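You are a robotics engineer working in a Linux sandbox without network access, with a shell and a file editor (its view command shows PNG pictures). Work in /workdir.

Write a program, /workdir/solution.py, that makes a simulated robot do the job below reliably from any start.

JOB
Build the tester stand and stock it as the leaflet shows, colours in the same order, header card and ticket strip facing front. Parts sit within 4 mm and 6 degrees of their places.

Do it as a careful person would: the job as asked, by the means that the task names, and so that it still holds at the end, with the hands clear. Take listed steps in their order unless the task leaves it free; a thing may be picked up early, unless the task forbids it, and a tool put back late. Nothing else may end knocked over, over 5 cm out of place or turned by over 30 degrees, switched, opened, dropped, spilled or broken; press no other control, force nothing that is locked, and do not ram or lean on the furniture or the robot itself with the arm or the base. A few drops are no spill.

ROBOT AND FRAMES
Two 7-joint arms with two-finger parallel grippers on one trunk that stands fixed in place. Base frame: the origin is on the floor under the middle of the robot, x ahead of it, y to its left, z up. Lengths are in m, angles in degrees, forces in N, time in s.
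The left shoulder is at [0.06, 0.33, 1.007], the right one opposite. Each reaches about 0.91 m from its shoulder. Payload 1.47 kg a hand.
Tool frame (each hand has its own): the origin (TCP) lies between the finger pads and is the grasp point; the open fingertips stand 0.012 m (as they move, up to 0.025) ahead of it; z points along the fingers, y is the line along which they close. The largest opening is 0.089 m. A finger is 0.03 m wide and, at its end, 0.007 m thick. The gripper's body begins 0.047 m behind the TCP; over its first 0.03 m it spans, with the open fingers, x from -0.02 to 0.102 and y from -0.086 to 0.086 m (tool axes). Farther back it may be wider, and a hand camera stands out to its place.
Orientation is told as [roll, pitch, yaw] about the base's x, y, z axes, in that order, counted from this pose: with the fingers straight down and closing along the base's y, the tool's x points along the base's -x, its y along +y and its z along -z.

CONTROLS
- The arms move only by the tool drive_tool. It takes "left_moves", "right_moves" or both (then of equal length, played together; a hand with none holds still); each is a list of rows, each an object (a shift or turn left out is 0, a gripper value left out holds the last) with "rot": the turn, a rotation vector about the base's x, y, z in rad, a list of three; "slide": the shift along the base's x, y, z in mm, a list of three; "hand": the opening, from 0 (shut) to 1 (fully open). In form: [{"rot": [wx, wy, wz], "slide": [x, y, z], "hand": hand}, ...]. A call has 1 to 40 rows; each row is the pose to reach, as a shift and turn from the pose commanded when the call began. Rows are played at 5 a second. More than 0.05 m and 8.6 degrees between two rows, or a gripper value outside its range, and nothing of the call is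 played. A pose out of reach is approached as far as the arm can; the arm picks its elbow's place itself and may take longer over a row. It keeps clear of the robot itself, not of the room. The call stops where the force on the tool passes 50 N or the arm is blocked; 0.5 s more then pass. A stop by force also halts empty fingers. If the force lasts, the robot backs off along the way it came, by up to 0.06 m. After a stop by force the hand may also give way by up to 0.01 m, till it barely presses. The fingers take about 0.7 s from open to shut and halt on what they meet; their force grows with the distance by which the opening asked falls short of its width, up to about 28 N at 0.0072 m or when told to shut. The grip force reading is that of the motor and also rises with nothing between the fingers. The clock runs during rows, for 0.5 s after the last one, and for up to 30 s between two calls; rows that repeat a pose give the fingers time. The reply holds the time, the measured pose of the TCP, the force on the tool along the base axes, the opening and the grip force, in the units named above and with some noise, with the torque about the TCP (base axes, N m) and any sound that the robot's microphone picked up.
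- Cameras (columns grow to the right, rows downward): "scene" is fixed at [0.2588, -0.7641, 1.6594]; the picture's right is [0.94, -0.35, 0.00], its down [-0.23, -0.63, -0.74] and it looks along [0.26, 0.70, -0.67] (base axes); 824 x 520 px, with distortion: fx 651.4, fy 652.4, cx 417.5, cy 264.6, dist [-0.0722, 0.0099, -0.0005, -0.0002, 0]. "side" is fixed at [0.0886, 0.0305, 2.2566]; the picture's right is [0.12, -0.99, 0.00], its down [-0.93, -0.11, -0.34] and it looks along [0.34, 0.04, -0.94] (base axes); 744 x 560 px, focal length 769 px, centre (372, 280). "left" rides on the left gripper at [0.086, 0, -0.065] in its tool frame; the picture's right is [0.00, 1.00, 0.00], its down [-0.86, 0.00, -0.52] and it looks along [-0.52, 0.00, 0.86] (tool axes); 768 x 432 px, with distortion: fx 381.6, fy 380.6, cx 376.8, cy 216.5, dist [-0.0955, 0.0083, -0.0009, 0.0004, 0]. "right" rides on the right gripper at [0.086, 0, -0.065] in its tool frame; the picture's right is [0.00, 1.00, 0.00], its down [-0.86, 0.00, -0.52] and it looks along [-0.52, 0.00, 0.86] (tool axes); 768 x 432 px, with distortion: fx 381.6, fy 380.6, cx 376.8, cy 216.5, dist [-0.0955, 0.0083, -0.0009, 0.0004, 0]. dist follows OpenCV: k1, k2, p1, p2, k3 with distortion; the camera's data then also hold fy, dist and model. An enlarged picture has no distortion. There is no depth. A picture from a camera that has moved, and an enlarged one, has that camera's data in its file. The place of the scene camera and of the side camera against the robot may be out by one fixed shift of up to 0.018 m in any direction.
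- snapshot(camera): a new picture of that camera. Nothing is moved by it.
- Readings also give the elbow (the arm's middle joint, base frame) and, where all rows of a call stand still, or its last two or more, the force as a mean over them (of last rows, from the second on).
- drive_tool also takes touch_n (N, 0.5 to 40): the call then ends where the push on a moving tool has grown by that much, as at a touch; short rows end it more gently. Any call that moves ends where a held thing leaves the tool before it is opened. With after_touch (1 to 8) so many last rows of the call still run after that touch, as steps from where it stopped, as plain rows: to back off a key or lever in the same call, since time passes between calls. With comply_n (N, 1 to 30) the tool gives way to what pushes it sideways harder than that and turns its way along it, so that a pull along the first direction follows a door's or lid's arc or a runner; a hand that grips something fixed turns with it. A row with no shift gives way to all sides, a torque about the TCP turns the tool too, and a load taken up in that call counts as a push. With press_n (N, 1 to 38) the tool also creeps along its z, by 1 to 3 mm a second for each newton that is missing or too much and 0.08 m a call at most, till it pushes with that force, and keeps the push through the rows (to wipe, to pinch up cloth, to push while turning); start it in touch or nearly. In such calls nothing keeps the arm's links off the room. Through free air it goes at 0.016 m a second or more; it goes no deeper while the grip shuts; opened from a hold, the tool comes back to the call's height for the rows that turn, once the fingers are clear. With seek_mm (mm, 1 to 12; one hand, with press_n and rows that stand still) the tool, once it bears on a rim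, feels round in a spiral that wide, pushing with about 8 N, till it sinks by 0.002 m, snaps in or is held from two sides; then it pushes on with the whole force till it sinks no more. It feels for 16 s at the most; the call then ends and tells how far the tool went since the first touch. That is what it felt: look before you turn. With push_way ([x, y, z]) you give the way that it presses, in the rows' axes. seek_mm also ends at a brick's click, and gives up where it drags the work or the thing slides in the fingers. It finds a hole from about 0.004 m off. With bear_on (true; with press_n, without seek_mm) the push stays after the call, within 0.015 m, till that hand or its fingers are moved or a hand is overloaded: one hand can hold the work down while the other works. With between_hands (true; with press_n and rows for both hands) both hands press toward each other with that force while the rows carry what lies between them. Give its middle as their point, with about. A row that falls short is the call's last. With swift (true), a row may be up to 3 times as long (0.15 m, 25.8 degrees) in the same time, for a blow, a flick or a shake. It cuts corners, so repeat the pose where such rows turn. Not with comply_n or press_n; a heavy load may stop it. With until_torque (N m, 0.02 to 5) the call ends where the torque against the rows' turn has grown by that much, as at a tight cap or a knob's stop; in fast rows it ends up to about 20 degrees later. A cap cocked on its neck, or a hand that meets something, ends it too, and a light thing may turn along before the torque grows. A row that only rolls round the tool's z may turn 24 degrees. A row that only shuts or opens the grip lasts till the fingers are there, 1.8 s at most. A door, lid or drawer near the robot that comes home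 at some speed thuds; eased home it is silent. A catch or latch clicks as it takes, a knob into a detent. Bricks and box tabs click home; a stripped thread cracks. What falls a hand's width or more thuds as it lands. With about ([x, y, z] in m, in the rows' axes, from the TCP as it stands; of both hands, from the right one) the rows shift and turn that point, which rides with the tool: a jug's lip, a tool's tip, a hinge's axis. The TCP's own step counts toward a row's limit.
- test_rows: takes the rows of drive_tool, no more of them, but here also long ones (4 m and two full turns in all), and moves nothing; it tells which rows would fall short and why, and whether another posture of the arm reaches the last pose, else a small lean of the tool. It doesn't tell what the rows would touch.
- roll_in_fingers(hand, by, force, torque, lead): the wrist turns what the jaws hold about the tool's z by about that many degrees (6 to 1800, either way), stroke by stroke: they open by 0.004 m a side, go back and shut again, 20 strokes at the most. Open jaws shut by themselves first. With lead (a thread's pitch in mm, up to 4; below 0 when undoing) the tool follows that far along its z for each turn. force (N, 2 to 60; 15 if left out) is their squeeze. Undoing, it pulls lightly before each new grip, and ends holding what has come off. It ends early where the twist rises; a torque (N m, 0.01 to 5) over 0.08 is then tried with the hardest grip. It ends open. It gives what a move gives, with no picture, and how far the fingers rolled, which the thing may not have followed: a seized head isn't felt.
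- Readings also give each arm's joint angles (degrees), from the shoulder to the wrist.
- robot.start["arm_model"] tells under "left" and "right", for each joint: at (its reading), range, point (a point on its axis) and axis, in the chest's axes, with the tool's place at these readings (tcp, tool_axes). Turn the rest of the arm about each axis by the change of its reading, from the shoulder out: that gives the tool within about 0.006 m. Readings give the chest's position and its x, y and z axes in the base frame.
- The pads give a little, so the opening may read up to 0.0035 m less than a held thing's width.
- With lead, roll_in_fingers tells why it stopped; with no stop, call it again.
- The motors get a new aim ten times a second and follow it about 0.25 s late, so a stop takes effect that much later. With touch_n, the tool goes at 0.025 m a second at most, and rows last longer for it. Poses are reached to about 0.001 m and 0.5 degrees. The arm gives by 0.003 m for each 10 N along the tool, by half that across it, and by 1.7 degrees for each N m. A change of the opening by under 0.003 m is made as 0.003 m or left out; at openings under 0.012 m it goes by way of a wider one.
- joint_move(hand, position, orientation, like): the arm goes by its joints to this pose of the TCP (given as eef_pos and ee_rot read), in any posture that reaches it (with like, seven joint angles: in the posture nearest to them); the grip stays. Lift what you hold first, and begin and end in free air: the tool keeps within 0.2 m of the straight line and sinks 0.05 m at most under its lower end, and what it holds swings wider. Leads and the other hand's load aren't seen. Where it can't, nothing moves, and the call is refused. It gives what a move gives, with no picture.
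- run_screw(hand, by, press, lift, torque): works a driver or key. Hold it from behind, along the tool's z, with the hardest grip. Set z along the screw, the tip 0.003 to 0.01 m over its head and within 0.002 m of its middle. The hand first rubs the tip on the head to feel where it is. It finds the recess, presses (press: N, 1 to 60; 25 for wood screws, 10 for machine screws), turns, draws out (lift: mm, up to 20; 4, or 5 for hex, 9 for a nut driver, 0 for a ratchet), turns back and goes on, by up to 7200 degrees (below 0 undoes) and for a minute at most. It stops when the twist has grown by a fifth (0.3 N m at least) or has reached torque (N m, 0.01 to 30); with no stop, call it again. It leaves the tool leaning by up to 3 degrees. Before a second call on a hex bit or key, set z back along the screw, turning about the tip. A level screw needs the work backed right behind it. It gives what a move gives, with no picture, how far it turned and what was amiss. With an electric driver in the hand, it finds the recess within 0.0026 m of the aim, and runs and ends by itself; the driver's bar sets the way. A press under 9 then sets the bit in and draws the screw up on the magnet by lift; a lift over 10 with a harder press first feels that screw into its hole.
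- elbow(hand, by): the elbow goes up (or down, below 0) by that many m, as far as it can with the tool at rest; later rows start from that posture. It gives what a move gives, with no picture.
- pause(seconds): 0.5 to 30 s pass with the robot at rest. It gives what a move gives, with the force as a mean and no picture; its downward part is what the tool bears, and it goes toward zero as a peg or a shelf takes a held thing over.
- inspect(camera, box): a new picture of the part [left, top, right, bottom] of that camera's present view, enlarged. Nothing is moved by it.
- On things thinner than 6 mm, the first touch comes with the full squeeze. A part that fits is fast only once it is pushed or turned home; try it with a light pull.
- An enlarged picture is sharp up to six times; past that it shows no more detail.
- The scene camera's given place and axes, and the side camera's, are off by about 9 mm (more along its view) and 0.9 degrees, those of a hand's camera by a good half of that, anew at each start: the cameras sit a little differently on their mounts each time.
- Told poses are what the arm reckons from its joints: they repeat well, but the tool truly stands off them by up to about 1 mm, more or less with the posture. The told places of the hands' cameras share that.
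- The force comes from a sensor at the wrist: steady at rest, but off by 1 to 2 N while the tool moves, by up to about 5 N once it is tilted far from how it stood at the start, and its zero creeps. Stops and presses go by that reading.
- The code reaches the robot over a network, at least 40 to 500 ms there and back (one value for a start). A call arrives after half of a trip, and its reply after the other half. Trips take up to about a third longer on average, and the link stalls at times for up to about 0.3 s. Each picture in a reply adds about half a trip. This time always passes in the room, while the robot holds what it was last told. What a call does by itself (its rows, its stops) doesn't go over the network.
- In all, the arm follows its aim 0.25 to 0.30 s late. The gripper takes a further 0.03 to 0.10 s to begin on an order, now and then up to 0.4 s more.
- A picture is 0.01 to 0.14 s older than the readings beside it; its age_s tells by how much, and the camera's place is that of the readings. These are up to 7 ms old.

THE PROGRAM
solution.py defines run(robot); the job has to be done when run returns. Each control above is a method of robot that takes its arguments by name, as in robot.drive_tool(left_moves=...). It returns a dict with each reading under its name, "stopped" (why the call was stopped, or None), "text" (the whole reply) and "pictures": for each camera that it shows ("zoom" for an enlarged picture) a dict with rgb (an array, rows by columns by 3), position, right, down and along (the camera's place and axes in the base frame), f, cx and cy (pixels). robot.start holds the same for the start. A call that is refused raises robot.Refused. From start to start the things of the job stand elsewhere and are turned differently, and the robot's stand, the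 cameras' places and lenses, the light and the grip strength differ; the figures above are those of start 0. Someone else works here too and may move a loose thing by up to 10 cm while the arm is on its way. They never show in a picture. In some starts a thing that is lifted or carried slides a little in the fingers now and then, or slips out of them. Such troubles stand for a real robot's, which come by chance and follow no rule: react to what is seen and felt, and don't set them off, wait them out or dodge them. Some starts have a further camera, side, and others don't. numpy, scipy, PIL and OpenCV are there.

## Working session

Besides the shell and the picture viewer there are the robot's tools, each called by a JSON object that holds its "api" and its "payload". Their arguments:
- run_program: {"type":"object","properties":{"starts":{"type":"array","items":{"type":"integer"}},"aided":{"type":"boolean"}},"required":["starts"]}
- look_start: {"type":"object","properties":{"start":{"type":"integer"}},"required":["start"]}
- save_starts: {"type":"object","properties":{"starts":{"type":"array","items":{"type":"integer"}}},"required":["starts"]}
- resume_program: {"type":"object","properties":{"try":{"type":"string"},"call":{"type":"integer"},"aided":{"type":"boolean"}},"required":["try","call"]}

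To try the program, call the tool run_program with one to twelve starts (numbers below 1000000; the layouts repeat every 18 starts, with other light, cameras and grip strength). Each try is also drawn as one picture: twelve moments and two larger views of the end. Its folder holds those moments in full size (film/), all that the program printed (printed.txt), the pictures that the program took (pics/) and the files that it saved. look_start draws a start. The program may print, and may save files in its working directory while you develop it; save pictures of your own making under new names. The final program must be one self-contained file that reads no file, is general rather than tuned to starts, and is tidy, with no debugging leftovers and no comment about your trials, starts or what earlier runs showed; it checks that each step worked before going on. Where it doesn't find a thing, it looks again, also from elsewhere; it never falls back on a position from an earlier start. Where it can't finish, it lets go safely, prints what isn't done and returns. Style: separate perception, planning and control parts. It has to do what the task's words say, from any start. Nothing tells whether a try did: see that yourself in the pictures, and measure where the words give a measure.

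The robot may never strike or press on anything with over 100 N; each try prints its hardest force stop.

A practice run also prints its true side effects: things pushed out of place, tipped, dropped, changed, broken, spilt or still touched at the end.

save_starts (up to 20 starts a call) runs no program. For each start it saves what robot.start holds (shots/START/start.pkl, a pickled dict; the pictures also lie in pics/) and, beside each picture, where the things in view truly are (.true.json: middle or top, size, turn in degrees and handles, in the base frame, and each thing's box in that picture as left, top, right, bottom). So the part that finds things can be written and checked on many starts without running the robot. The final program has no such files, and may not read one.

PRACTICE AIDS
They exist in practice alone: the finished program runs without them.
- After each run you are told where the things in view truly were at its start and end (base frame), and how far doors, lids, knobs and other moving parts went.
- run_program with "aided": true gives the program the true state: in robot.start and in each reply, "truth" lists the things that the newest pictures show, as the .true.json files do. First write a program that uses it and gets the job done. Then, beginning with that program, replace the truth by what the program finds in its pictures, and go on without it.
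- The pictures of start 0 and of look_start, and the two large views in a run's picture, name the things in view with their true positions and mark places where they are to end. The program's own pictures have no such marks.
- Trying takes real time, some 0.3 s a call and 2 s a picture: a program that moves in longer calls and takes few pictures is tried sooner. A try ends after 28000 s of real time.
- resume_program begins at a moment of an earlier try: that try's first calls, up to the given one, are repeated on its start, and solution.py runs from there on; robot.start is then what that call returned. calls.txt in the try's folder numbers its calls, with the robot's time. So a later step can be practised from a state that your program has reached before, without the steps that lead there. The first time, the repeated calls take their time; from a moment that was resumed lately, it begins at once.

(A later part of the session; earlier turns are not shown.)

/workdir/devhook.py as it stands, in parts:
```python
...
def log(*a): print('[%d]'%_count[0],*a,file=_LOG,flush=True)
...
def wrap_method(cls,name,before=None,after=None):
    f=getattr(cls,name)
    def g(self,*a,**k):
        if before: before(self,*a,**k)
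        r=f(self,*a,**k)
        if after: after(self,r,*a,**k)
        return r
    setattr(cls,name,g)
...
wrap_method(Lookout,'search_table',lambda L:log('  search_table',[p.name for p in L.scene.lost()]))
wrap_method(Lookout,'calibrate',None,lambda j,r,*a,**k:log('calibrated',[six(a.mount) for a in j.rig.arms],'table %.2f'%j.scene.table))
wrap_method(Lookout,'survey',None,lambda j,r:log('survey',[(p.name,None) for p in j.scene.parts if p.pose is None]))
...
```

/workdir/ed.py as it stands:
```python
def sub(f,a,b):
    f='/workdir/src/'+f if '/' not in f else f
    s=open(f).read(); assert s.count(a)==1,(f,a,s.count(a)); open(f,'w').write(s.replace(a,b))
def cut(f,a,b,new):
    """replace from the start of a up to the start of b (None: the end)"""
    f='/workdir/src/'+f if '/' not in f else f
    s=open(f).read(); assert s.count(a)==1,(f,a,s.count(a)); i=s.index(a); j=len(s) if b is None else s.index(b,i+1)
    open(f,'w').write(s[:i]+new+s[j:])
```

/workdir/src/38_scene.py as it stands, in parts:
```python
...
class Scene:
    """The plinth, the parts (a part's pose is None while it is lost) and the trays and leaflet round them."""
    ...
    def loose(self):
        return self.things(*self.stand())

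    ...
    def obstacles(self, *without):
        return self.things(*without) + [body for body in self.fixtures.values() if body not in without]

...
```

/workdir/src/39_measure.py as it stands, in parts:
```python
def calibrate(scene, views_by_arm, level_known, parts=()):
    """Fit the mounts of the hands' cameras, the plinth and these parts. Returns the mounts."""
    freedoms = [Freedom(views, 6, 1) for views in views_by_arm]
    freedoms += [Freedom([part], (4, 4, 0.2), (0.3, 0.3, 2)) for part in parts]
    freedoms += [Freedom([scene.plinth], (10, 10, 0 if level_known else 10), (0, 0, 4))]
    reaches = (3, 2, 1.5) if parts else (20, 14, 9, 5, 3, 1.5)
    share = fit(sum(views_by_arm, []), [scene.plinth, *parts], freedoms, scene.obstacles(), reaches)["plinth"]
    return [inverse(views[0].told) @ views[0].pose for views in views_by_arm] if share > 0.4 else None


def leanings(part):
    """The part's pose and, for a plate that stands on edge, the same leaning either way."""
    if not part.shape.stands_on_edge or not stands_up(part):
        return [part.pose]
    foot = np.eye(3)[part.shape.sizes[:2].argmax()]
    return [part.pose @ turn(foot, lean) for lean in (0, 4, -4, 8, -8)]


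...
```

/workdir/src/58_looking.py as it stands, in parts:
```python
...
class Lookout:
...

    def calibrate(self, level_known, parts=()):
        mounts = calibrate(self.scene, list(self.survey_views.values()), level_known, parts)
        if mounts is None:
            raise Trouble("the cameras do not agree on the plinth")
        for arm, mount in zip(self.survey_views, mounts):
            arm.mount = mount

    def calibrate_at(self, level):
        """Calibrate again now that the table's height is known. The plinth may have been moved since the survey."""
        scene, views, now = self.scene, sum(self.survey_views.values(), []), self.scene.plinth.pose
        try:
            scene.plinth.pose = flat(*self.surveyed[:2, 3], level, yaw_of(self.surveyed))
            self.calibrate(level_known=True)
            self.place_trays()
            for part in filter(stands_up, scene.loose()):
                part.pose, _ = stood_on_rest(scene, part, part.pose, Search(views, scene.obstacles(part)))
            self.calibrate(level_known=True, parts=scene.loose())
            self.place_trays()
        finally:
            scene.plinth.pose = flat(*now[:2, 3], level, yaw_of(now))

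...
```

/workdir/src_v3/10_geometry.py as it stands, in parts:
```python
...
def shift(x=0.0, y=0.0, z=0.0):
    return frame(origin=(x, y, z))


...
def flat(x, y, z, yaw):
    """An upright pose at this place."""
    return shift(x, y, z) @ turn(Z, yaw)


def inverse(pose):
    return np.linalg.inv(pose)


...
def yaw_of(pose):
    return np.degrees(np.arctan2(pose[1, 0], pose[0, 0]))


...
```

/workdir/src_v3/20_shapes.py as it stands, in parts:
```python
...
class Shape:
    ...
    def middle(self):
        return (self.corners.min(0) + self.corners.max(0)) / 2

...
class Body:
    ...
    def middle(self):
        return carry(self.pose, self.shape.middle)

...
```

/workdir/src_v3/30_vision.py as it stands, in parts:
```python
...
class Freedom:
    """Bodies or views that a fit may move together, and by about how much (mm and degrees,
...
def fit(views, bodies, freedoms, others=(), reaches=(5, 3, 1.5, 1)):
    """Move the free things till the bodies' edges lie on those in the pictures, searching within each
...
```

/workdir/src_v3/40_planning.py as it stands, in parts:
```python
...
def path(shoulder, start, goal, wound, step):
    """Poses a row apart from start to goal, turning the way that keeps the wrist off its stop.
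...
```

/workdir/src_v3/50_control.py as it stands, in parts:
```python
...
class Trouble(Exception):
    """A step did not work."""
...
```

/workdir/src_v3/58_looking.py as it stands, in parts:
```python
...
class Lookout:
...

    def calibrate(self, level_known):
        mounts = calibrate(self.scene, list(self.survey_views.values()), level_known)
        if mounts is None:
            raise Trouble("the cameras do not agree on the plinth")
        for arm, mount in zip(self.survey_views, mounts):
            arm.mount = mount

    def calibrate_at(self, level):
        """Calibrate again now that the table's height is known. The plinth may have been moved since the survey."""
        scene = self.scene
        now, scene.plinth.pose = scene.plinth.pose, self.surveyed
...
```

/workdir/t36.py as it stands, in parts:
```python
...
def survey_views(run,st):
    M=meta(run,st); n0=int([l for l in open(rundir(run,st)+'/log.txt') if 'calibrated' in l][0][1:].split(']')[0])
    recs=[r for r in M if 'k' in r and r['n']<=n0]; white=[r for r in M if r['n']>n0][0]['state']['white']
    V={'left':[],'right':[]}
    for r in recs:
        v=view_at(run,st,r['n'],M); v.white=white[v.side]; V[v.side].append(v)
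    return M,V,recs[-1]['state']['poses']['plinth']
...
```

```bash
cd /workdir && python3 - <<'E'
from ed import *
cut('src/39_measure.py','def calibrate(scene, views_by_arm, level_known, parts=()):','def leanings(part):','''def fit_mounts(scene, views_by_arm, rise, parts, reaches):
    """Fit the mounts of the hands' cameras, the plinth (whose height may be out by rise) and these parts.
    Returns the share of the plinth's edges that match."""
    freedoms = [Freedom(views, 6, 1) for views in views_by_arm]
    freedoms += [Freedom([part], (4, 4, 0.2), (0.3, 0.3, 2)) for part in parts]
    freedoms += [Freedom([scene.plinth], (10, 10, rise), (0, 0, 4))]
    return fit(sum(views_by_arm, []), [scene.plinth, *parts], freedoms, scene.obstacles(), reaches)["plinth"]


def calibrate(scene, views_by_arm, level_known):
    """Fit the mounts on the plinth alone, from several guesses of its height unless that is known.
    Returns whether the views then agree on it."""
    views, start, results = sum(views_by_arm, []), scene.plinth.pose, []
    for guess in [0] if level_known else range(-18, 19, 9):
        scene.plinth.pose = shift(z=guess) @ start
        for view in views:
            view.pose = view.told
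        share = fit_mounts(scene, views_by_arm, 0 if level_known else 10, (), (20, 14, 9, 5, 3, 1.5))
        results.append((share, scene.plinth.pose, [view.pose for view in views]))
    share, scene.plinth.pose, poses = max(results, key=lambda result: result[0])
    for view, pose in zip(views, poses):
        view.pose = pose
    return share > 0.4


''')
cut('src/58_looking.py','    def calibrate(self, level_known, parts=()):','    def calibrate_at(self, level):','''    def calibrate(self, level_known):
        if not calibrate(self.scene, list(self.survey_views.values()), level_known):
            raise Trouble("the cameras do not agree on the plinth")
        self.note_mounts()

    def note_mounts(self):
        for arm, views in self.survey_views.items():
            arm.mount = inverse(views[0].told) @ views[0].pose

''')
sub('src/58_looking.py','''            self.calibrate(level_known=True, parts=scene.loose())
''','''            fit_mounts(scene, list(self.survey_views.values()), 0, scene.loose(), (3, 2, 1.5))
            self.note_mounts()
''')
sub('./devhook.py',"wrap_method(Lookout,'calibrate',","wrap_method(Lookout,'note_mounts',")
E
./build.sh dev; cat > t37.py <<'E'
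from t36 import *
import time
for d in sorted(glob.glob('runs/02[67]_start*'))[int(sys.argv[1])::2]:
    run,st=int(d[5:8]),int(d.split('start')[1])
    if not os.path.exists(d+'/log.txt'): continue
    M,V,p0=survey_views(run,st); out=''
    T=[t['centre'] for r in M[:12] for t in r['truth'] if 'plinth' in t['name']][0]
    sc=Scene(); sc.plinth.pose=flat(*p0[:3,3],yaw_of(p0)); t0=time.process_time()
    ok=calibrate(sc,list(V.values()),False)
    print(run,st,ok,(sc.plinth.middle()-1000*np.array(T)).round(1),'%.0fs'%(time.process_time()-t0),end=' ; ',flush=True)
E
(python3 t37.py 0 > o1.txt & python3 t37.py 1 > o2.txt; wait); cat o1.txt o2.txt
```

```text
2494 solution.py
26 54 True [-0.2 -0.1  4.1] 3s ; 26 57 True [-1.   0.3  0.6] 2s ; 26 61 True [-1.9 -0.3 -0.3] 2s ; 26 65 True [-0.5 -0.   0.2] 2s ; 26 68 True [-0.2 -0.5  0.3] 2s ; 26 71 True [ 0.9 -0.3 -0.7] 2s ; 27 54 True [-0.  -0.1  3.2] 2s ; 27 65 True [-0.8 -0.1  0.2] 2s ; 27 77 True [ 0.4 -0.4  1.5] 2s ; 27 83 True [0.7 0.1 0.3] 2s ; 26 56 True [-0.4  0.1  0.3] 3s ; 26 59 True [-1.8  1.3  5.7] 2s ; 26 63 True [ 1.1  0.9 -0.6] 2s ; 26 66 True [0.9 0.5 0.8] 2s ; 26 70 True [-0.9 -0.6 -0.5] 2s ; 26 73 True [-0.2 -0.2 -0.5] 2s ; 27 59 True [-1.2  1.   4.3] 2s ; 27 74 True [0.3 0.1 0.2] 2s ; 27 80 True [-0.2  0.6 -0. ] 2s ; 27 86 True [-0.3  0.1 -0.6] 2s ; 
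```

{"api": "run_program", "payload": {"starts": [87,88,89,90,91,92,93,94,96,97,100,103], "aided": true}}

```text
start 87: the simulator could not run this start; take another

start 88: the program ran to its end; ended at 1037 s after 506 calls; force stops 0; side effects: none; picture: runs/028_start88/film.png
truly, at the start (base frame, m): stand plinth middle [0.635, 0.071, 0.749], turned 8.0 degrees; stand side middle [0.736, 0.449, 0.8], turned -91.0 degrees; stand side middle [0.733, 0.317, 0.8], turned -91.0 degrees; riser block middle [0.413, 0.465, 0.756], turned 83.0 degrees; small-hole shelf middle [0.609, 0.386, 0.763], turned -91.0 degrees; large-hole shelf middle [0.681, 0.385, 0.763], turned -91.0 degrees; header card middle [0.772, 0.383, 0.784], turned -91.0 degrees; ticket strip middle [0.576, -0.175, 0.76], turned -90.0 degrees; red tester bottle middle [0.722, -0.333, 0.783], turned -71.0 degrees; red lip balm middle [0.584, -0.333, 0.774], turned 140.0 degrees; yellow tester bottle middle [0.696, -0.079, 0.789], turned -90.0 degrees; yellow lip balm middle [0.599, -0.089, 0.778], turned 163.0 degrees; green tester bottle middle [0.696, -0.271, 0.789], turned -90.0 degrees; green lip balm middle [0.634, -0.079, 0.78], turned -90.0 degrees; blue tester bottle middle [0.646, -0.339, 0.783], turned -66.0 degrees; blue lip balm middle [0.561, -0.065, 0.778], turned 16.0 degrees
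truly, at the end (base frame, m): stand plinth middle [0.4, 0.09, 0.749], turned -89.0 degrees; stand side middle [0.408, -0.013, 0.802], turned 1.0 degrees; stand side middle [0.405, 0.191, 0.802], turned 1.0 degrees; riser block middle [0.422, 0.089, 0.768], turned 91.0 degrees; small-hole shelf middle [0.375, 0.089, 0.787], turned -89.0 degrees; large-hole shelf middle [0.422, 0.09, 0.821], turned -89.0 degrees; header card middle [0.456, 0.091, 0.866], turned -89.0 degrees; ticket strip middle [0.34, 0.088, 0.764], turned -89.0 degrees; red tester bottle middle [0.421, 0.162, 0.828], turned -15.0 degrees; red lip balm middle [0.373, 0.161, 0.792], turned -161.0 degrees; yellow tester bottle middle [0.422, 0.126, 0.828], turned -61.0 degrees; yellow lip balm middle [0.374, 0.125, 0.792], turned -167.0 degrees; green tester bottle middle [0.422, 0.09, 0.828], turned -45.0 degrees; green lip balm middle [0.374, 0.089, 0.792], turned 57.0 degrees; blue tester bottle middle [0.423, 0.054, 0.828], turned -19.0 degrees; blue lip balm middle [0.376, 0.053, 0.792], turned 42.0 degrees
Trouble: the riser is not where it was.
The stand is built and stocked.

start 89: the program did not end by itself; ended at 75 s after 29 calls; force stops 0; side effects: none; picture: runs/028_start89/film.png
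truly, at the start (base frame, m): stand plinth middle [0.618, -0.024, 0.749], turned -156.0 degrees; stand side middle [0.782, 0.318, 0.8], turned -90.0 degrees; stand side middle [0.782, 0.186, 0.8], turned -90.0 degrees; riser block middle [0.59, 0.252, 0.76], turned -90.0 degrees; small-hole shelf middle [0.656, 0.252, 0.763], turned -90.0 degrees; large-hole shelf middle [0.728, 0.252, 0.763], turned -90.0 degrees; header card middle [0.819, 0.252, 0.784], turned -90.0 degrees; ticket strip middle [0.626, -0.325, 0.76], turned -90.0 degrees; red tester bottle middle [0.746, -0.373, 0.789], turned -90.0 degrees; red lip balm middle [0.684, -0.277, 0.78], turned -90.0 degrees; yellow tester bottle middle [0.746, -0.229, 0.789], turned -90.0 degrees; yellow lip balm middle [0.672, -0.465, 0.774], turned 53.0 degrees; green tester bottle middle [0.735, -0.485, 0.783], turned -94.0 degrees; green lip balm middle [0.684, -0.229, 0.78], turned -90.0 degrees; blue tester bottle middle [0.746, -0.277, 0.789], turned -90.0 degrees; blue lip balm middle [0.637, -0.237, 0.778], turned -65.0 degrees
truly, at the end (base frame, m): stand plinth middle [0.618, -0.024, 0.749], turned -156.0 degrees; stand side middle [0.782, 0.318, 0.8], turned -90.0 degrees; stand side middle [0.782, 0.186, 0.8], turned -90.0 degrees; riser block middle [0.59, 0.252, 0.76], turned -90.0 degrees; small-hole shelf middle [0.656, 0.252, 0.763], turned -90.0 degrees; large-hole shelf middle [0.728, 0.252, 0.763], turned -90.0 degrees; header card middle [0.819, 0.252, 0.784], turned -90.0 degrees; ticket strip middle [0.626, -0.325, 0.76], turned -90.0 degrees; red tester bottle middle [0.746, -0.373, 0.789], turned -90.0 degrees; red lip balm middle [0.684, -0.277, 0.78], turned -90.0 degrees; yellow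 tester bottle middle [0.746, -0.229, 0.789], turned -90.0 degrees; yellow lip balm middle [0.672, -0.465, 0.774], turned 53.0 degrees; green tester bottle middle [0.735, -0.485, 0.783], turned -94.0 degrees; green lip balm middle [0.684, -0.229, 0.78], turned -90.0 degrees; blue tester bottle middle [0.746, -0.277, 0.789], turned -90.0 degrees; blue lip balm middle [0.637, -0.237, 0.778], turned -65.0 degrees

start 90: the simulator could not run this start; take another

start 91: the program ran to its end; ended at 969 s after 492 calls; force stops 0; side effects: none; picture: runs/028_start91/film.png
truly, at the start (base frame, m): stand plinth middle [0.61, 0.063, 0.749], turned -76.0 degrees; stand side middle [0.732, 0.418, 0.8], turned -90.0 degrees; stand side middle [0.732, 0.286, 0.8], turned -90.0 degrees; riser block middle [0.54, 0.352, 0.76], turned -90.0 degrees; small-hole shelf middle [0.606, 0.352, 0.763], turned -90.0 degrees; large-hole shelf middle [0.678, 0.352, 0.763], turned -90.0 degrees; header card middle [0.769, 0.352, 0.784], turned -90.0 degrees; ticket strip middle [0.57, -0.219, 0.76], turned -89.0 degrees; red tester bottle middle [0.573, -0.306, 0.787], turned -89.0 degrees; red lip balm middle [0.627, -0.17, 0.78], turned -89.0 degrees; yellow tester bottle middle [0.689, -0.121, 0.789], turned -89.0 degrees; yellow lip balm middle [0.562, -0.383, 0.774], turned 73.0 degrees; green tester bottle middle [0.691, -0.313, 0.789], turned -89.0 degrees; green lip balm middle [0.627, -0.122, 0.78], turned -89.0 degrees; blue tester bottle middle [0.689, -0.169, 0.789], turned -89.0 degrees; blue lip balm middle [0.577, -0.115, 0.778], turned -22.0 degrees
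truly, at the end (base frame, m): stand plinth middle [0.4, 0.05, 0.749], turned -89.0 degrees; stand side middle [0.409, -0.052, 0.802], turned 1.0 degrees; stand side middle [0.404, 0.152, 0.802], turned 1.0 degrees; riser block middle [0.423, 0.05, 0.768], turned -89.0 degrees; small-hole shelf middle [0.376, 0.049, 0.787], turned -89.0 degrees; large-hole shelf middle [0.423, 0.051, 0.821], turned -89.0 degrees; header card middle [0.456, 0.052, 0.866], turned -89.0 degrees; ticket strip middle [0.34, 0.048, 0.764], turned -89.0 degrees; red tester bottle middle [0.421, 0.122, 0.828], turned -35.0 degrees; red lip balm middle [0.373, 0.121, 0.792], turned -56.0 degrees; yellow tester bottle middle [0.422, 0.086, 0.828], turned -59.0 degrees; yellow lip balm middle [0.376, 0.085, 0.792], turned 126.0 degrees; green tester bottle middle [0.423, 0.052, 0.828], turned -48.0 degrees; green lip balm middle [0.375, 0.049, 0.792], turned -42.0 degrees; blue tester bottle middle [0.424, 0.015, 0.828], turned -58.0 degrees; blue lip balm middle [0.376, 0.013, 0.792], turned -6.0 degrees
Trouble: the riser is not where it was.
The stand is built and stocked.

start 92: the program ran to its end; ended at 1338 s after 615 calls; force stops 0; side effects: none; picture: runs/028_start92/film.png
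truly, at the start (base frame, m): stand plinth middle [0.623, -0.02, 0.749], turned 9.0 degrees; stand side middle [0.773, 0.312, 0.8], turned -89.0 degrees; stand side middle [0.776, 0.18, 0.8], turned -89.0 degrees; riser block middle [0.582, 0.242, 0.76], turned -89.0 degrees; small-hole shelf middle [0.648, 0.243, 0.763], turned -89.0 degrees; large-hole shelf middle [0.72, 0.245, 0.763], turned -89.0 degrees; header card middle [0.812, 0.247, 0.784], turned -89.0 degrees; ticket strip middle [0.626, -0.325, 0.76], turned -90.0 degrees; red tester bottle middle [0.746, -0.373, 0.789], turned -90.0 degrees; red lip balm middle [0.684, -0.277, 0.78], turned -90.0 degrees; yellow tester bottle middle [0.746, -0.229, 0.789], turned -90.0 degrees; yellow lip balm middle [0.65, -0.485, 0.774], turned -78.0 degrees; green tester bottle middle [0.703, -0.477, 0.783], turned -111.0 degrees; green lip balm middle [0.609, -0.424, 0.778], turned -3.0 degrees; blue tester bottle middle [0.746, -0.277, 0.789], turned -90.0 degrees; blue lip balm middle [0.651, -0.392, 0.778], turned -5.0 degrees
truly, at the end (base frame, m): stand plinth middle [0.43, -0.042, 0.749], turned -90.0 degrees; stand side middle [0.437, 0.06, 0.802], turned 0.0 degrees; stand side middle [0.437, -0.144, 0.802], turned 0.0 degrees; riser block middle [0.453, -0.042, 0.768], turned -90.0 degrees; small-hole shelf middle [0.406, -0.042, 0.787], turned -90.0 degrees; large-hole shelf middle [0.453, -0.042, 0.821], turned -90.0 degrees; header card middle [0.486, -0.043, 0.866], turned -90.0 degrees; ticket strip middle [0.369, -0.041, 0.764], turned -90.0 degrees; red tester bottle middle [0.452, 0.029, 0.828], turned -49.0 degrees; red lip balm middle [0.405, 0.03, 0.792], turned -45.0 degrees; yellow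 tester bottle middle [0.453, -0.006, 0.828], turned -57.0 degrees; yellow lip balm middle [0.405, -0.007, 0.792], turned -20.0 degrees; green tester bottle middle [0.453, -0.042, 0.828], turned -65.0 degrees; green lip balm middle [0.405, -0.042, 0.792], turned 53.0 degrees; blue tester bottle middle [0.453, -0.078, 0.828], turned -66.0 degrees; blue lip balm middle [0.405, -0.079, 0.792], turned 47.0 degrees
Trouble: the ticket strip does not sit in its place.
Trouble: the ticket strip is not where it was.
Trouble: no hand can get at the ticket strip.
Trouble: no hand can get at the ticket strip.
Trouble: no hand can get at the ticket strip.
Trouble: no hand can get at the ticket strip.
Trouble: no hand can get at the ticket strip.
Trouble: the ticket strip is not where it was.
Trouble: the ticket strip is not where it was.
Trouble: the ticket strip is not where it was.
Trouble: no hand can get at the ticket strip.
Stopping: 6 attempts in a row have failed.
Not done: ticket strip.

start 93: the program ran to its end; ended at 1284 s after 523 calls; force stops 0; side effects: none; picture: runs/028_start93/film.png
truly, at the start (base frame, m): stand plinth middle [0.569, 0.09, 0.749], turned 175.0 degrees; stand side middle [0.744, 0.414, 0.8], turned -89.0 degrees; stand side middle [0.746, 0.282, 0.8], turned -89.0 degrees; riser block middle [0.439, 0.319, 0.756], turned 74.0 degrees; small-hole shelf middle [0.619, 0.346, 0.763], turned -89.0 degrees; large-hole shelf middle [0.691, 0.347, 0.763], turned -89.0 degrees; header card middle [0.782, 0.348, 0.784], turned -89.0 degrees; ticket strip middle [0.576, -0.225, 0.76], turned -90.0 degrees; red tester bottle middle [0.696, -0.273, 0.789], turned -90.0 degrees; red lip balm middle [0.634, -0.177, 0.78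], turned -90.0 degrees; yellow tester bottle middle [0.696, -0.129, 0.789], turned -90.0 degrees; yellow lip balm middle [0.572, -0.319, 0.778], turned 35.0 degrees; green tester bottle middle [0.696, -0.321, 0.789], turned -90.0 degrees; green lip balm middle [0.593, -0.381, 0.774], turned -50.0 degrees; blue tester bottle middle [0.644, -0.373, 0.783], turned 99.0 degrees; blue lip balm middle [0.595, -0.119, 0.778], turned -155.0 degrees
truly, at the end (base frame, m): stand plinth middle [0.4, 0.042, 0.749], turned -90.0 degrees; stand side middle [0.406, -0.061, 0.802], turned 0.0 degrees; stand side middle [0.406, 0.143, 0.802], turned 0.0 degrees; riser block middle [0.423, 0.041, 0.768], turned 90.0 degrees; small-hole shelf middle [0.375, 0.042, 0.787], turned -90.0 degrees; large-hole shelf middle [0.422, 0.041, 0.821], turned -90.0 degrees; header card middle [0.782, 0.348, 0.784], turned -89.0 degrees; ticket strip middle [0.338, 0.042, 0.764], turned -90.0 degrees; red tester bottle middle [0.422, 0.114, 0.828], turned -41.0 degrees; red lip balm middle [0.374, 0.114, 0.792], turned -57.0 degrees; yellow tester bottle middle [0.422, 0.077, 0.828], turned -67.0 degrees; yellow lip balm middle [0.374, 0.078, 0.792], turned 89.0 degrees; green tester bottle middle [0.423, 0.042, 0.828], turned -55.0 degrees; green lip balm middle [0.374, 0.042, 0.792], turned 11.0 degrees; blue tester bottle middle [0.422, 0.006, 0.828], turned 146.0 degrees; blue lip balm middle [0.373, 0.006, 0.792], turned -124.0 degrees
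Trouble: the ticket strip slipped out of the fingers.
Trouble: the ticket strip slipped out of the fingers.
Trouble: the right arm fell short.
Trouble: no hand can get at the ticket strip.
Trouble: no hand can get at the ticket strip.
Trouble: no hand can get at the ticket strip.
Stopping: 6 attempts in a row have failed.
Not done: ticket strip, header card.

start 94: the simulator could not run this start; take another

start 96: the program ran to its end; ended at 958 s after 481 calls; force stops 0; side effects: none; picture: runs/028_start96/film.png
truly, at the start (base frame, m): stand plinth middle [0.571, 0.157, 0.749], turned -147.0 degrees; stand side middle [0.732, 0.518, 0.8], turned -90.0 degrees; stand side middle [0.732, 0.386, 0.8], turned -90.0 degrees; riser block middle [0.54, 0.452, 0.76], turned -90.0 degrees; small-hole shelf middle [0.606, 0.452, 0.763], turned -90.0 degrees; large-hole shelf middle [0.678, 0.452, 0.763], turned -90.0 degrees; header card middle [0.769, 0.452, 0.784], turned -90.0 degrees; ticket strip middle [0.576, -0.125, 0.76], turned -90.0 degrees; red tester bottle middle [0.696, -0.173, 0.789], turned -90.0 degrees; red lip balm middle [0.561, -0.237, 0.778], turned 7.0 degrees; yellow tester bottle middle [0.696, -0.029, 0.789], turned -90.0 degrees; yellow lip balm middle [0.634, -0.221, 0.78], turned -90.0 degrees; green tester bottle middle [0.696, -0.125, 0.789], turned -141.0 degrees; green lip balm middle [0.634, -0.029, 0.78], turned -90.0 degrees; blue tester bottle middle [0.696, -0.077, 0.789], turned -90.0 degrees; blue lip balm middle [0.66, -0.284, 0.774], turned 162.0 degrees
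truly, at the end (base frame, m): stand plinth middle [0.4, 0.091, 0.749], turned -91.0 degrees; stand side middle [0.406, -0.011, 0.802], turned -1.0 degrees; stand side middle [0.408, 0.193, 0.802], turned -1.0 degrees; riser block middle [0.423, 0.09, 0.768], turned -91.0 degrees; small-hole shelf middle [0.376, 0.091, 0.787], turned -91.0 degrees; large-hole shelf middle [0.423, 0.091, 0.821], turned -91.0 degrees; header card middle [0.456, 0.091, 0.866], turned -91.0 degrees; ticket strip middle [0.341, 0.092, 0.764], turned -91.0 degrees; red tester bottle middle [0.423, 0.163, 0.828], turned -49.0 degrees; red lip balm middle [0.375, 0.163, 0.792], turned 56.0 degrees; yellow tester bottle middle [0.423, 0.126, 0.828], turned -70.0 degrees; yellow lip balm middle [0.375, 0.127, 0.792], turned -42.0 degrees; green tester bottle middle [0.423, 0.091, 0.828], turned -114.0 degrees; green lip balm middle [0.375, 0.091, 0.792], turned -69.0 degrees; blue tester bottle middle [0.423, 0.055, 0.828], turned -68.0 degrees; blue lip balm middle [0.375, 0.056, 0.792], turned -147.0 degrees
The stand is built and stocked.

start 97: the simulator could not run this start; take another

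start 100: the program ran to its end; ended at 1141 s after 503 calls; force stops 0; side effects: none; picture: runs/028_start100/film.png
truly, at the start (base frame, m): stand plinth middle [0.609, -0.047, 0.749], turned -34.0 degrees; stand side middle [0.79, 0.311, 0.8], turned -91.0 degrees; stand side middle [0.787, 0.179, 0.8], turned -91.0 degrees; riser block middle [0.596, 0.249, 0.76], turned -91.0 degrees; small-hole shelf middle [0.662, 0.248, 0.763], turned -91.0 degrees; large-hole shelf middle [0.734, 0.246, 0.763], turned -91.0 degrees; header card middle [0.826, 0.244, 0.784], turned -91.0 degrees; ticket strip middle [0.626, -0.325, 0.76], turned -90.0 degrees; red tester bottle middle [0.746, -0.373, 0.789], turned -90.0 degrees; red lip balm middle [0.684, -0.277, 0.78], turned -90.0 degrees; yellow tester bottle middle [0.746, -0.229, 0.789], turned -90.0 degrees; yellow lip balm middle [0.691, -0.47, 0.774], turned 124.0 degrees; green tester bottle middle [0.746, -0.421, 0.789], turned -90.0 degrees; green lip balm middle [0.684, -0.229, 0.78], turned -90.0 degrees; blue tester bottle middle [0.746, -0.277, 0.789], turned -90.0 degrees; blue lip balm middle [0.64, -0.222, 0.778], turned 66.0 degrees
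truly, at the end (base frame, m): stand plinth middle [0.431, -0.042, 0.749], turned -90.0 degrees; stand side middle [0.438, -0.144, 0.802], turned 0.0 degrees; stand side middle [0.437, 0.06, 0.802], turned 0.0 degrees; riser block middle [0.453, -0.042, 0.768], turned -90.0 degrees; small-hole shelf middle [0.406, -0.043, 0.787], turned -90.0 degrees; large-hole shelf middle [0.454, -0.043, 0.821], turned -90.0 degrees; header card middle [0.486, -0.041, 0.866], turned -90.0 degrees; ticket strip middle [0.371, -0.042, 0.764], turned -90.0 degrees; red tester bottle middle [0.453, 0.03, 0.828], turned -48.0 degrees; red lip balm middle [0.405, 0.03, 0.792], turned -56.0 degrees; yellow tester bottle middle [0.453, -0.006, 0.828], turned -59.0 degrees; yellow lip balm middle [0.405, -0.007, 0.792], turned 174.0 degrees; green tester bottle middle [0.454, -0.042, 0.828], turned -59.0 degrees; green lip balm middle [0.405, -0.042, 0.792], turned -56.0 degrees; blue tester bottle middle [0.453, -0.079, 0.828], turned -57.0 degrees; blue lip balm middle [0.405, -0.078, 0.792], turned 103.0 degrees
Trouble: the purple bottle slipped out of the fingers.
The stand is built and stocked.

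start 103: the program ran to its end; ended at 1279 s after 594 calls; force stops 0; side effects: none; picture: runs/028_start103/film.png
truly, at the start (base frame, m): stand plinth middle [0.608, 0.168, 0.749], turned -93.0 degrees; stand side middle [0.732, 0.518, 0.8], turned -90.0 degrees; stand side middle [0.732, 0.386, 0.8], turned -90.0 degrees; riser block middle [0.425, 0.46, 0.756], turned -104.0 degrees; small-hole shelf middle [0.606, 0.452, 0.763], turned -90.0 degrees; large-hole shelf middle [0.678, 0.452, 0.763], turned -90.0 degrees; header card middle [0.769, 0.452, 0.784], turned -90.0 degrees; ticket strip middle [0.576, -0.125, 0.76], turned -90.0 degrees; red tester bottle middle [0.696, -0.173, 0.789], turned -90.0 degrees; red lip balm middle [0.634, -0.077, 0.78], turned -90.0 degrees; yellow tester bottle middle [0.696, -0.029, 0.789], turned -90.0 degrees; yellow lip balm middle [0.708, -0.287, 0.774], turned 167.0 degrees; green tester bottle middle [0.696, -0.221, 0.789], turned -90.0 degrees; green lip balm middle [0.634, -0.029, 0.78], turned -90.0 degrees; blue tester bottle middle [0.696, -0.077, 0.789], turned -90.0 degrees; blue lip balm middle [0.625, -0.284, 0.774], turned -132.0 degrees
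truly, at the end (base frame, m): stand plinth middle [0.4, 0.092, 0.749], turned -90.0 degrees; stand side middle [0.405, -0.01, 0.802], turned 0.0 degrees; stand side middle [0.407, 0.194, 0.802], turned -1.0 degrees; riser block middle [0.422, 0.091, 0.768], turned -90.0 degrees; small-hole shelf middle [0.375, 0.092, 0.787], turned -90.0 degrees; large-hole shelf middle [0.422, 0.091, 0.821], turned -90.0 degrees; header card middle [0.456, 0.091, 0.866], turned -90.0 degrees; ticket strip middle [0.338, 0.092, 0.764], turned -90.0 degrees; red tester bottle middle [0.422, 0.164, 0.828], turned -53.0 degrees; red lip balm middle [0.375, 0.164, 0.792], turned -57.0 degrees; yellow tester bottle middle [0.422, 0.127, 0.828], turned -71.0 degrees; yellow lip balm middle [0.375, 0.129, 0.792], turned -138.0 degrees; green tester bottle middle [0.422, 0.092, 0.828], turned -55.0 degrees; green lip balm middle [0.374, 0.092, 0.792], turned -56.0 degrees; blue tester bottle middle [0.422, 0.056, 0.828], turned -59.0 degrees; blue lip balm middle [0.374, 0.057, 0.792], turned -80.0 degrees
Trouble: the left arm fell short.
Trouble: no hand can get at the ticket strip.
Trouble: no hand can get at the ticket strip.
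Trouble: no hand can get at the ticket strip.
Trouble: no hand can get at the ticket strip.
Trouble: no hand can get at the ticket strip.
Trouble: no hand can get at the ticket strip.
Trouble: no hand can get at the ticket strip.
Trouble: no hand can get at the ticket strip.
Stopping: 6 attempts in a row have failed.
Not done: ticket strip.
```

```bash
cd /workdir && ls runs | tail -20 && wc -l src/* && cat fl.sh && cat build.sh
```

```text
027_start54
027_start59
027_start65
027_start74
027_start77
027_start80
027_start83
027_start86
028_start100
028_start103
028_start87
028_start88
028_start89
028_start90
028_start91
028_start92
028_start93
028_start94
028_start96
028_start97
    16 src/00_head.py
    89 src/10_geometry.py
   217 src/20_shapes.py
   237 src/25_parts.py
   249 src/30_vision.py
   159 src/35_search.py
    27 src/37_leaflet.py
   114 src/38_scene.py
   174 src/39_measure.py
    89 src/40_planning.py
   260 src/45_routes.py
   164 src/50_control.py
    59 src/55_moving.py
   215 src/58_looking.py
   332 src/60_job.py
  2401 total
#!/bin/bash
# fl.sh run start from-pattern [n]
sed -n "/$3/,\$p" runs/$(printf %03d $1)_start$2/log.txt | grep -v '^  File\|^    \|^ *~\|^ *\^\|Traceback\|lined\|  gauge \|  stand True\|  revise\|RECOVER' | head -${4:-40} | cut -c1-${5:-200}
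#!/bin/bash
# build.sh            -> final solution.py ; build.sh exp.py -> development build with that file appended
cd /workdir
if [ -z "$1" ]; then cat src/*.py > solution.py; elif [ "$1" = dev ]; then cat src/*.py devhook.py > solution.py; else cat src/*.py devhook.py "$@" > solution.py; fi
python3 -c "import ast;ast.parse(open('solution.py').read())" && wc -l solution.py
```

```bash
cd /workdir && cat src/60_job*
```

```text
# ======================================================================================
# The job
# ======================================================================================

ATTEMPTS = 6
TRAY_REACH = 690.0


class Job:
    def __init__(self, robot):
        self.rig, self.scene = Rig(robot), Scene()
        self.mover = Mover(self.rig, self.scene)
        self.lookout = Lookout(self.rig, self.scene, self.mover)
        self.tray_home = None

    # ---- the plinth and the tray ----

    def plan_drag(self, site, arms):
        plan = choose_drag(self.scene, site, arms)
        if plan is None:
            raise Trouble("there is no way to slide the plinth")
        return plan

    def reach_plinth(self, site):
        """Bring a hand to just over the plinth; returns the plan for sliding it to the site."""
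        plinth = self.scene.plinth
        arm, hold, width, _ = self.plan_drag(site, self.rig.arms)
        self.mover.park(self.rig.other(arm))
        self.mover.travel(arm, within_reach(arm.shoulder, shift(z=70) @ plinth.pose @ hold), width + 14)
        self.expect(arm, plinth)
        arm, hold, width, poses = self.plan_drag(site, [arm])
        self.mover.travel(arm, shift(z=25) @ plinth.pose @ hold, width + 14)
        return arm, hold, width, poses

    def feel_level(self):
        """Touch the floor of the plinth's recess. That gives the table's height, on which the cameras' calibration rests."""
        plinth = self.scene.plinth
        arm, hold, _, _ = self.reach_plinth(choose_site(self.scene))
        aimed_at, above = plinth.pose, arm.aim
        touched = arm.feel_to(shift(z=-20) @ plinth.pose @ hold, force=3, step=1.0)
        level = arm.pose[2, 3] - fingertip_reach(arm.opening) - 12
        arm.move(above, within_reach(arm.shoulder, shift(z=45) @ above))
        self.expect(arm, plinth)
        if not touched or distance(aimed_at, plinth.pose) > 5:
            raise Trouble("the plinth was not felt")
        self.lookout.calibrate_at(level)

    def bring_plinth(self):
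        """Slide the plinth to where both hands can work on it, its front toward the robot."""
        scene, plinth = self.scene, self.scene.plinth
        site, level = choose_site(scene), scene.table
        if distance(plinth.pose, site) < 15 and angle_between(plinth.pose, site) < 4:
            return
        arm, hold, width, poses = self.reach_plinth(site)
        if arm.feel_to(plinth.pose @ hold, step=3) and distance(arm.pose, plinth.pose @ hold) > 3:
            raise Trouble("the hand met something at the plinth")
        self.expect(arm, plinth, hard_to_see=True)
        arm.take(plinth, hold, width)
        try:
            stopped = arm.play([pose @ inverse(arm.in_hand) for pose in poses + poses[-1:]])
        finally:
            plinth.pose = flat(*plinth.pose[:2, 3], level, yaw_of(plinth.pose))
            arm.let_go(14)
        arm.move(shift(z=60) @ arm.aim)
        if stopped or refit_stand(scene, [arm.look()], (8, 4, 2, 1))["plinth"] < 0.6:
            raise Trouble("the plinth did not come along")

    def draw_tray(self):
        """Bring the parts tray nearer if its last row is out of reach."""
        self.tray_home = self.scene.fixtures["parts tray"].pose if self.tray_home is None else self.tray_home
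        excess = np.linalg.norm((carry(self.tray_home, (0, 163, 0)) - self.rig.left.shoulder)[:2]) - TRAY_REACH
        if excess > 0:
            self.slide_tray(shift(-max(excess, 20)) @ self.tray_home)

    def return_tray(self):
        self.slide_tray(self.tray_home)

    def slide_tray(self, goal):
        """Pinch the parts tray's front rim and slide the tray."""
        scene, arm = self.scene, self.rig.left
        tray = scene.fixtures["parts tray"]
        if distance(tray.pose, goal) < 5:
            return
        cargo = {part: inverse(tray.pose) @ part.pose for part in scene.loose()
                 if np.abs(carry(inverse(tray.pose), part.middle())[:2] - (0, 43)).max() < 137}
        hold = tool_pose((0, PARTS_TRAY_FRONT, 7 + fingertip_reach(3)), 0)
        self.mover.make_room(arm, tray.pose[:3, 3])
        self.mover.travel(arm, shift(z=40) @ tray.pose @ hold, 24)
        if arm.feel_to(tray.pose @ hold):
            raise Trouble("the tray's rim was missed")
        arm.grip(13)
        arm.take(tray, hold, 3)
        try:
            start, way = arm.aim, goal[:3, 3] - tray.pose[:3, 3]
            shares = (1 - np.cos(np.linspace(0, np.pi, 8 + int(np.linalg.norm(way) / 4)))) / 2
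            arm.play([shift(*share * way) @ start for share in shares])
        finally:
            arm.let_go(20)
            tray.pose = flat(*tray.pose[:2, 3], scene.table, yaw_of(tray.pose))
            for part, in_tray in cargo.items():
                part.pose = tray.pose @ in_tray
        arm.move(shift(z=40) @ arm.aim)
        if distance(tray.pose, goal) > 8:
            raise Trouble("the tray did not come along")

    # ---- the parts ----

    def expect(self, arm, body, hard_to_see=False):
        if not confirm(self.scene, body, [arm.look()], GLIMPSED if hard_to_see or not stands_up(body) else STILL_THERE):
            raise Trouble(f"the {body.name} is not where it was")

    def post_watcher(self, arm, part, in_hand):
        """Put the free hand where it sees the part go in."""
        watcher, place = self.rig.other(arm), shift(z=part.entry + 4) @ self.scene.release_of(part)
        post = choose_post(self.scene, watcher, part, place, place @ inverse(in_hand))
        if post is not watcher.aim:
            self.mover.travel(watcher, post, FULL_OPENING)

    def clasp(self, arm, part, grip):
        arm.take(part, grip.hold, grip.width)
        part.pose = arm.pose @ squared_up(arm.in_hand, grip.hold, PAD_MIDDLE)
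        arm.note_hold(part)

    def pick(self, part):
        """Take a part from wherever it stands or lies; returns the arm that holds it."""
        if part.printed:
            self.lookout.read_print(part)
        grasp = choose_grasp(self.scene, part, self.rig.arms)
        if grasp is None:
            raise Trouble(f"no hand can get at the {part.name}")
        arm, part.pose, grip = grasp.arm, grasp.pose, grasp.grip
        above = part.top() + 35 - carry(part.pose @ grasp.approach, fingertip_reach(grip.width) * Z)[2]
        self.mover.make_room(arm, part.middle())
        self.mover.travel(arm, within_reach(arm.shoulder, raised(part.pose @ grasp.approach, above)), grasp.opening)
        if arm.sign * (part.middle() - self.scene.plinth.middle())[1] > 100 and lean_of(grip.hold) < MOST_LEAN:
            self.post_watcher(arm, part, inverse(grip.hold))
        self.expect(arm, part)
        tool = part.pose @ grasp.approach
        self.mover.travel(arm, within_reach(arm.shoulder, raised(tool, above - 18)))
        met = arm.feel_to(raised(tool, min(above - 18, STRAIGHT_IN)), raised(tool, 12))
        if met or (arm.feel_to(tool, step=3) and distance(arm.pose, tool) > grip.slack + 1):
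            raise Trouble(f"the hand met something at the {part.name}")
        self.expect(arm, part)
        self.clasp(arm, part, grip)
        part.stood = part.pose if stands_up(part) else part.stood
        arm.move(raised(arm.aim, LIFT), step=6)
        return arm

    def hand_over(self, giver):
        """Pass a part to the other hand, which takes it at right angles to the first; returns that arm."""
        part, taker = giver.held, self.rig.other(giver)
        meeting = choose_meeting(self.scene, giver, taker)
        if meeting is None:
            raise Trouble(f"the {part.name} cannot be passed to the other hand")
        giver.in_hand, pose, grip = meeting
        opening = min(grip.width + 20, FULL_OPENING)
        self.mover.park(taker, pose[1, 3])
        self.mover.travel(giver, pose @ inverse(giver.in_hand))
        self.mover.travel(taker, part.pose @ grip.hold @ STAND_OFF, opening)
        self.lookout.gauge_in_air(giver, part)
        taker.move(part.pose @ grip.hold @ STAND_OFF)
        try:
            if taker.feel_to(part.pose @ grip.hold):
                raise Trouble(f"the hand met something at the {part.name}")
            self.clasp(taker, part, grip)
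            giver.let_go(14)
        finally:
            free = giver if taker.held else taker
            free.grip(max(opening, free.opening))
            free.move(free.aim @ STAND_OFF, step=10)
        return taker

    def regrip(self, arm):
        """Pass a part that had fallen from hand to hand till one holds it by its top; returns that arm."""
        while lean_of(inverse(arm.in_hand)) > MOST_LEAN:
            arm = self.hand_over(arm)
        return arm

    def tool_for(self, arm, height, nudge=(0, 0)):
        """The tool's pose that holds its part this high over where it is to be let go."""
        return shift(z=height) @ self.scene.release_of(arm.held) @ shift(*nudge) @ inverse(arm.in_hand)

    def line_up(self, arm, part, nudge):
        """Bring the part just over its guides, coming in anew while the joints stop too far off."""
        for attempt in range(5):
            goal = self.tool_for(arm, part.entry + 1.2, nudge)
            arm.move(*[shift(z=2) @ goal @ turn(Z, (-1) ** attempt)] * (attempt > 0), goal, step=3)
            if np.abs(misfit(part, self.scene.release_of(part) @ shift(*nudge))[:, :2]).max() < 0.45 + 0.05 * attempt:
                return

    def insert(self, arm, part):
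        """Carry the part over the stand and lower it into its guides."""
        scene, ready = self.scene, part.entry + 3
        above = max(body.top() for body in scene.stand()) - scene.release_of(part)[2, 3]
        if self.rig.other(arm).sign * (self.rig.other(arm).aim - scene.release_of(part))[1, 3] < 170:
            self.mover.make_room(arm, scene.release_of(part)[:3, 3])
        self.mover.travel(arm, self.tool_for(arm, above + 25))
        self.post_watcher(arm, part, arm.in_hand)
        self.lookout.gauge(arm, part, thorough=True)
        arm.move(self.tool_for(arm, above + 10))
        blocked = arm.feel_to(self.tool_for(arm, ready))
        for attempt in range(6):
            if blocked:
                arm.move(shift(z=max(3, ready - misfit(part, scene.release_of(part))[:, 2].min())) @ arm.aim, step=4)
            self.lookout.gauge(arm, part, thorough=blocked and attempt % 2 == 0)
            if blocked and arm.feel_to(self.tool_for(arm, ready)):
                continue
            nudge = nudge_after(part.misses)
            self.line_up(arm, part, nudge)
            arm.feel_to(self.tool_for(arm, 0.2, nudge), step=1.5)
            blocked = np.abs(misfit(part, scene.release_of(part))).max() > np.clip(part.entry / 3, 2.5, 4)
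            if not blocked:
                return
            part.misses += 1
        raise Trouble(f"the {part.name} did not go in")

    def right_up(self, part):
        """A plate that leans in its slot is drawn upright by its top edge, under a light push."""
        arm = min(self.rig.arms, key=lambda arm: distance(arm.aim, part.pose))
        start, end = righting_poses(self.scene, part, arm)
        self.mover.make_room(arm, part.middle())
        self.mover.travel(arm, raised(start, 25), 0)
        self.post_watcher(arm, part, inverse(end) @ part.pose)
        if arm.feel_to(raised(start, 8)) or not arm.feel_to(raised(start, -5), force=3, step=1.0):
            raise Trouble(f"the top of the {part.name} was not felt")
        way = end[:3, 3] - start[:3, 3]
        arm.play([shift(*share * way) @ arm.aim for share in np.clip(np.linspace(-0.3, 1.2, 16), 0, 1)], press_n=3)
        arm.move(raised(arm.aim, 30), step=6)
        self.lookout.check_seat(arm, part)

    def seat(self, arm, part):
        self.insert(arm, part)
        arm.let_go(release_spare(self.scene, arm))
        part.pose = self.scene.place_of(part)
        arm.move(raised(arm.aim, part.top() + 20 - carry(arm.aim, fingertip_reach(arm.opening) * Z)[2]), step=8)
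        self.lookout.check_seat(arm, part)

    def install(self, part):
        """Get a part into its place, from whatever state it is in."""
        scene, arm = self.scene, self.rig.holder()
        if part.pose is None:
            raise Trouble(f"the {part.name} was not found")
        if arm is not None or not (scene.is_home(part) or scene.leans_in_slot(part)):
            self.seat(self.regrip(arm or self.pick(part)), part)
        for _ in range(3):
            if scene.leans_in_slot(part):
                self.right_up(part)
        if not scene.is_home(part):
            raise Trouble(f"the {part.name} does not sit in its place")
        scene.built.append(part)

    def set_down(self, arm):
        """Stand what the hand holds on a free spot of the table."""
        tool = choose_spot(self.scene, arm)
        if tool is None:
            raise Trouble(f"there is no room to put down the {arm.held.name}")
        self.mover.make_room(arm, tool[:3, 3])
        self.mover.travel(arm, shift(z=35) @ tool)
        arm.feel_to(shift(z=-6) @ tool, force=3, step=2)
        arm.let_go(14)
        self.mover.withdraw(arm)

    # ---- the whole ----

    def persist(self, step, subject=None):
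        """Do a step; after trouble, get clear, look again at what it deals with and try anew."""
        for attempt in range(ATTEMPTS):
            try:
                if attempt:
                    self.recover(subject, attempt)
                return step()
            except (Trouble, ValueError) as trouble:
                print(f"Trouble: {trouble}.")
        raise Trouble(f"{ATTEMPTS} attempts in a row have failed")

    def recover(self, subject, attempt):
        if self.scene.plinth.pose is None:
            return
        for arm in self.rig.arms:
            if arm.held is not None and arm.held not in self.scene.parts:
                arm.let_go(14)
        self.mover.get_clear()
        holder = self.rig.holder()
        if subject is not None and holder is None:
            self.lookout.find_again(subject)
        elif subject is not None:
            self.lookout.find_again(self.scene.plinth)
            if attempt % 2 == 0 and holder.held_width > 8:
                self.set_down(holder)

    def mend(self):
        """Look the finished stand over, look closer at whatever seems amiss, and put that right."""
        scene = self.scene
        for part in self.persist(self.lookout.faults, scene.plinth):
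            scene.built.remove(part)
            self.persist(lambda: self.lookout.find_again(part))
            self.persist(lambda: self.install(part), part)

    def build(self):
        self.persist(self.lookout.survey)
        self.persist(self.feel_level, self.scene.plinth)
        self.persist(self.bring_plinth, self.scene.plinth)
        for part in self.scene.parts:
            self.persist(lambda: self.install(part), part)
            if part.name == "riser":
                self.persist(self.draw_tray)
        self.mend()

    def wind_up(self):
        """Leave nothing in the hands, the tray where it stood and the hands clear."""
        steps = [lambda: self.set_down(self.rig.holder())] * (self.rig.holder() is not None)
        steps += [self.return_tray] * (self.tray_home is not None)
        steps += [self.mover.get_clear] * (self.scene.plinth.pose is not None)
        for step in steps:
            try:
                self.persist(step)
            except Trouble as trouble:
                print(f"Not tidied up: {trouble}.")

    def undone(self):
        return [part.name for part in self.scene.parts if part not in self.scene.built] if self.scene.parts else ["the whole stand"]


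def run(robot):
    job = Job(robot)
    try:
        job.build()
    except Trouble as trouble:
        print(f"Stopping: {trouble}.")
    finally:
        job.wind_up()
    print("Not done: " + ", ".join(job.undone()) + "." if job.undone() else "The stand is built and stocked.")
```

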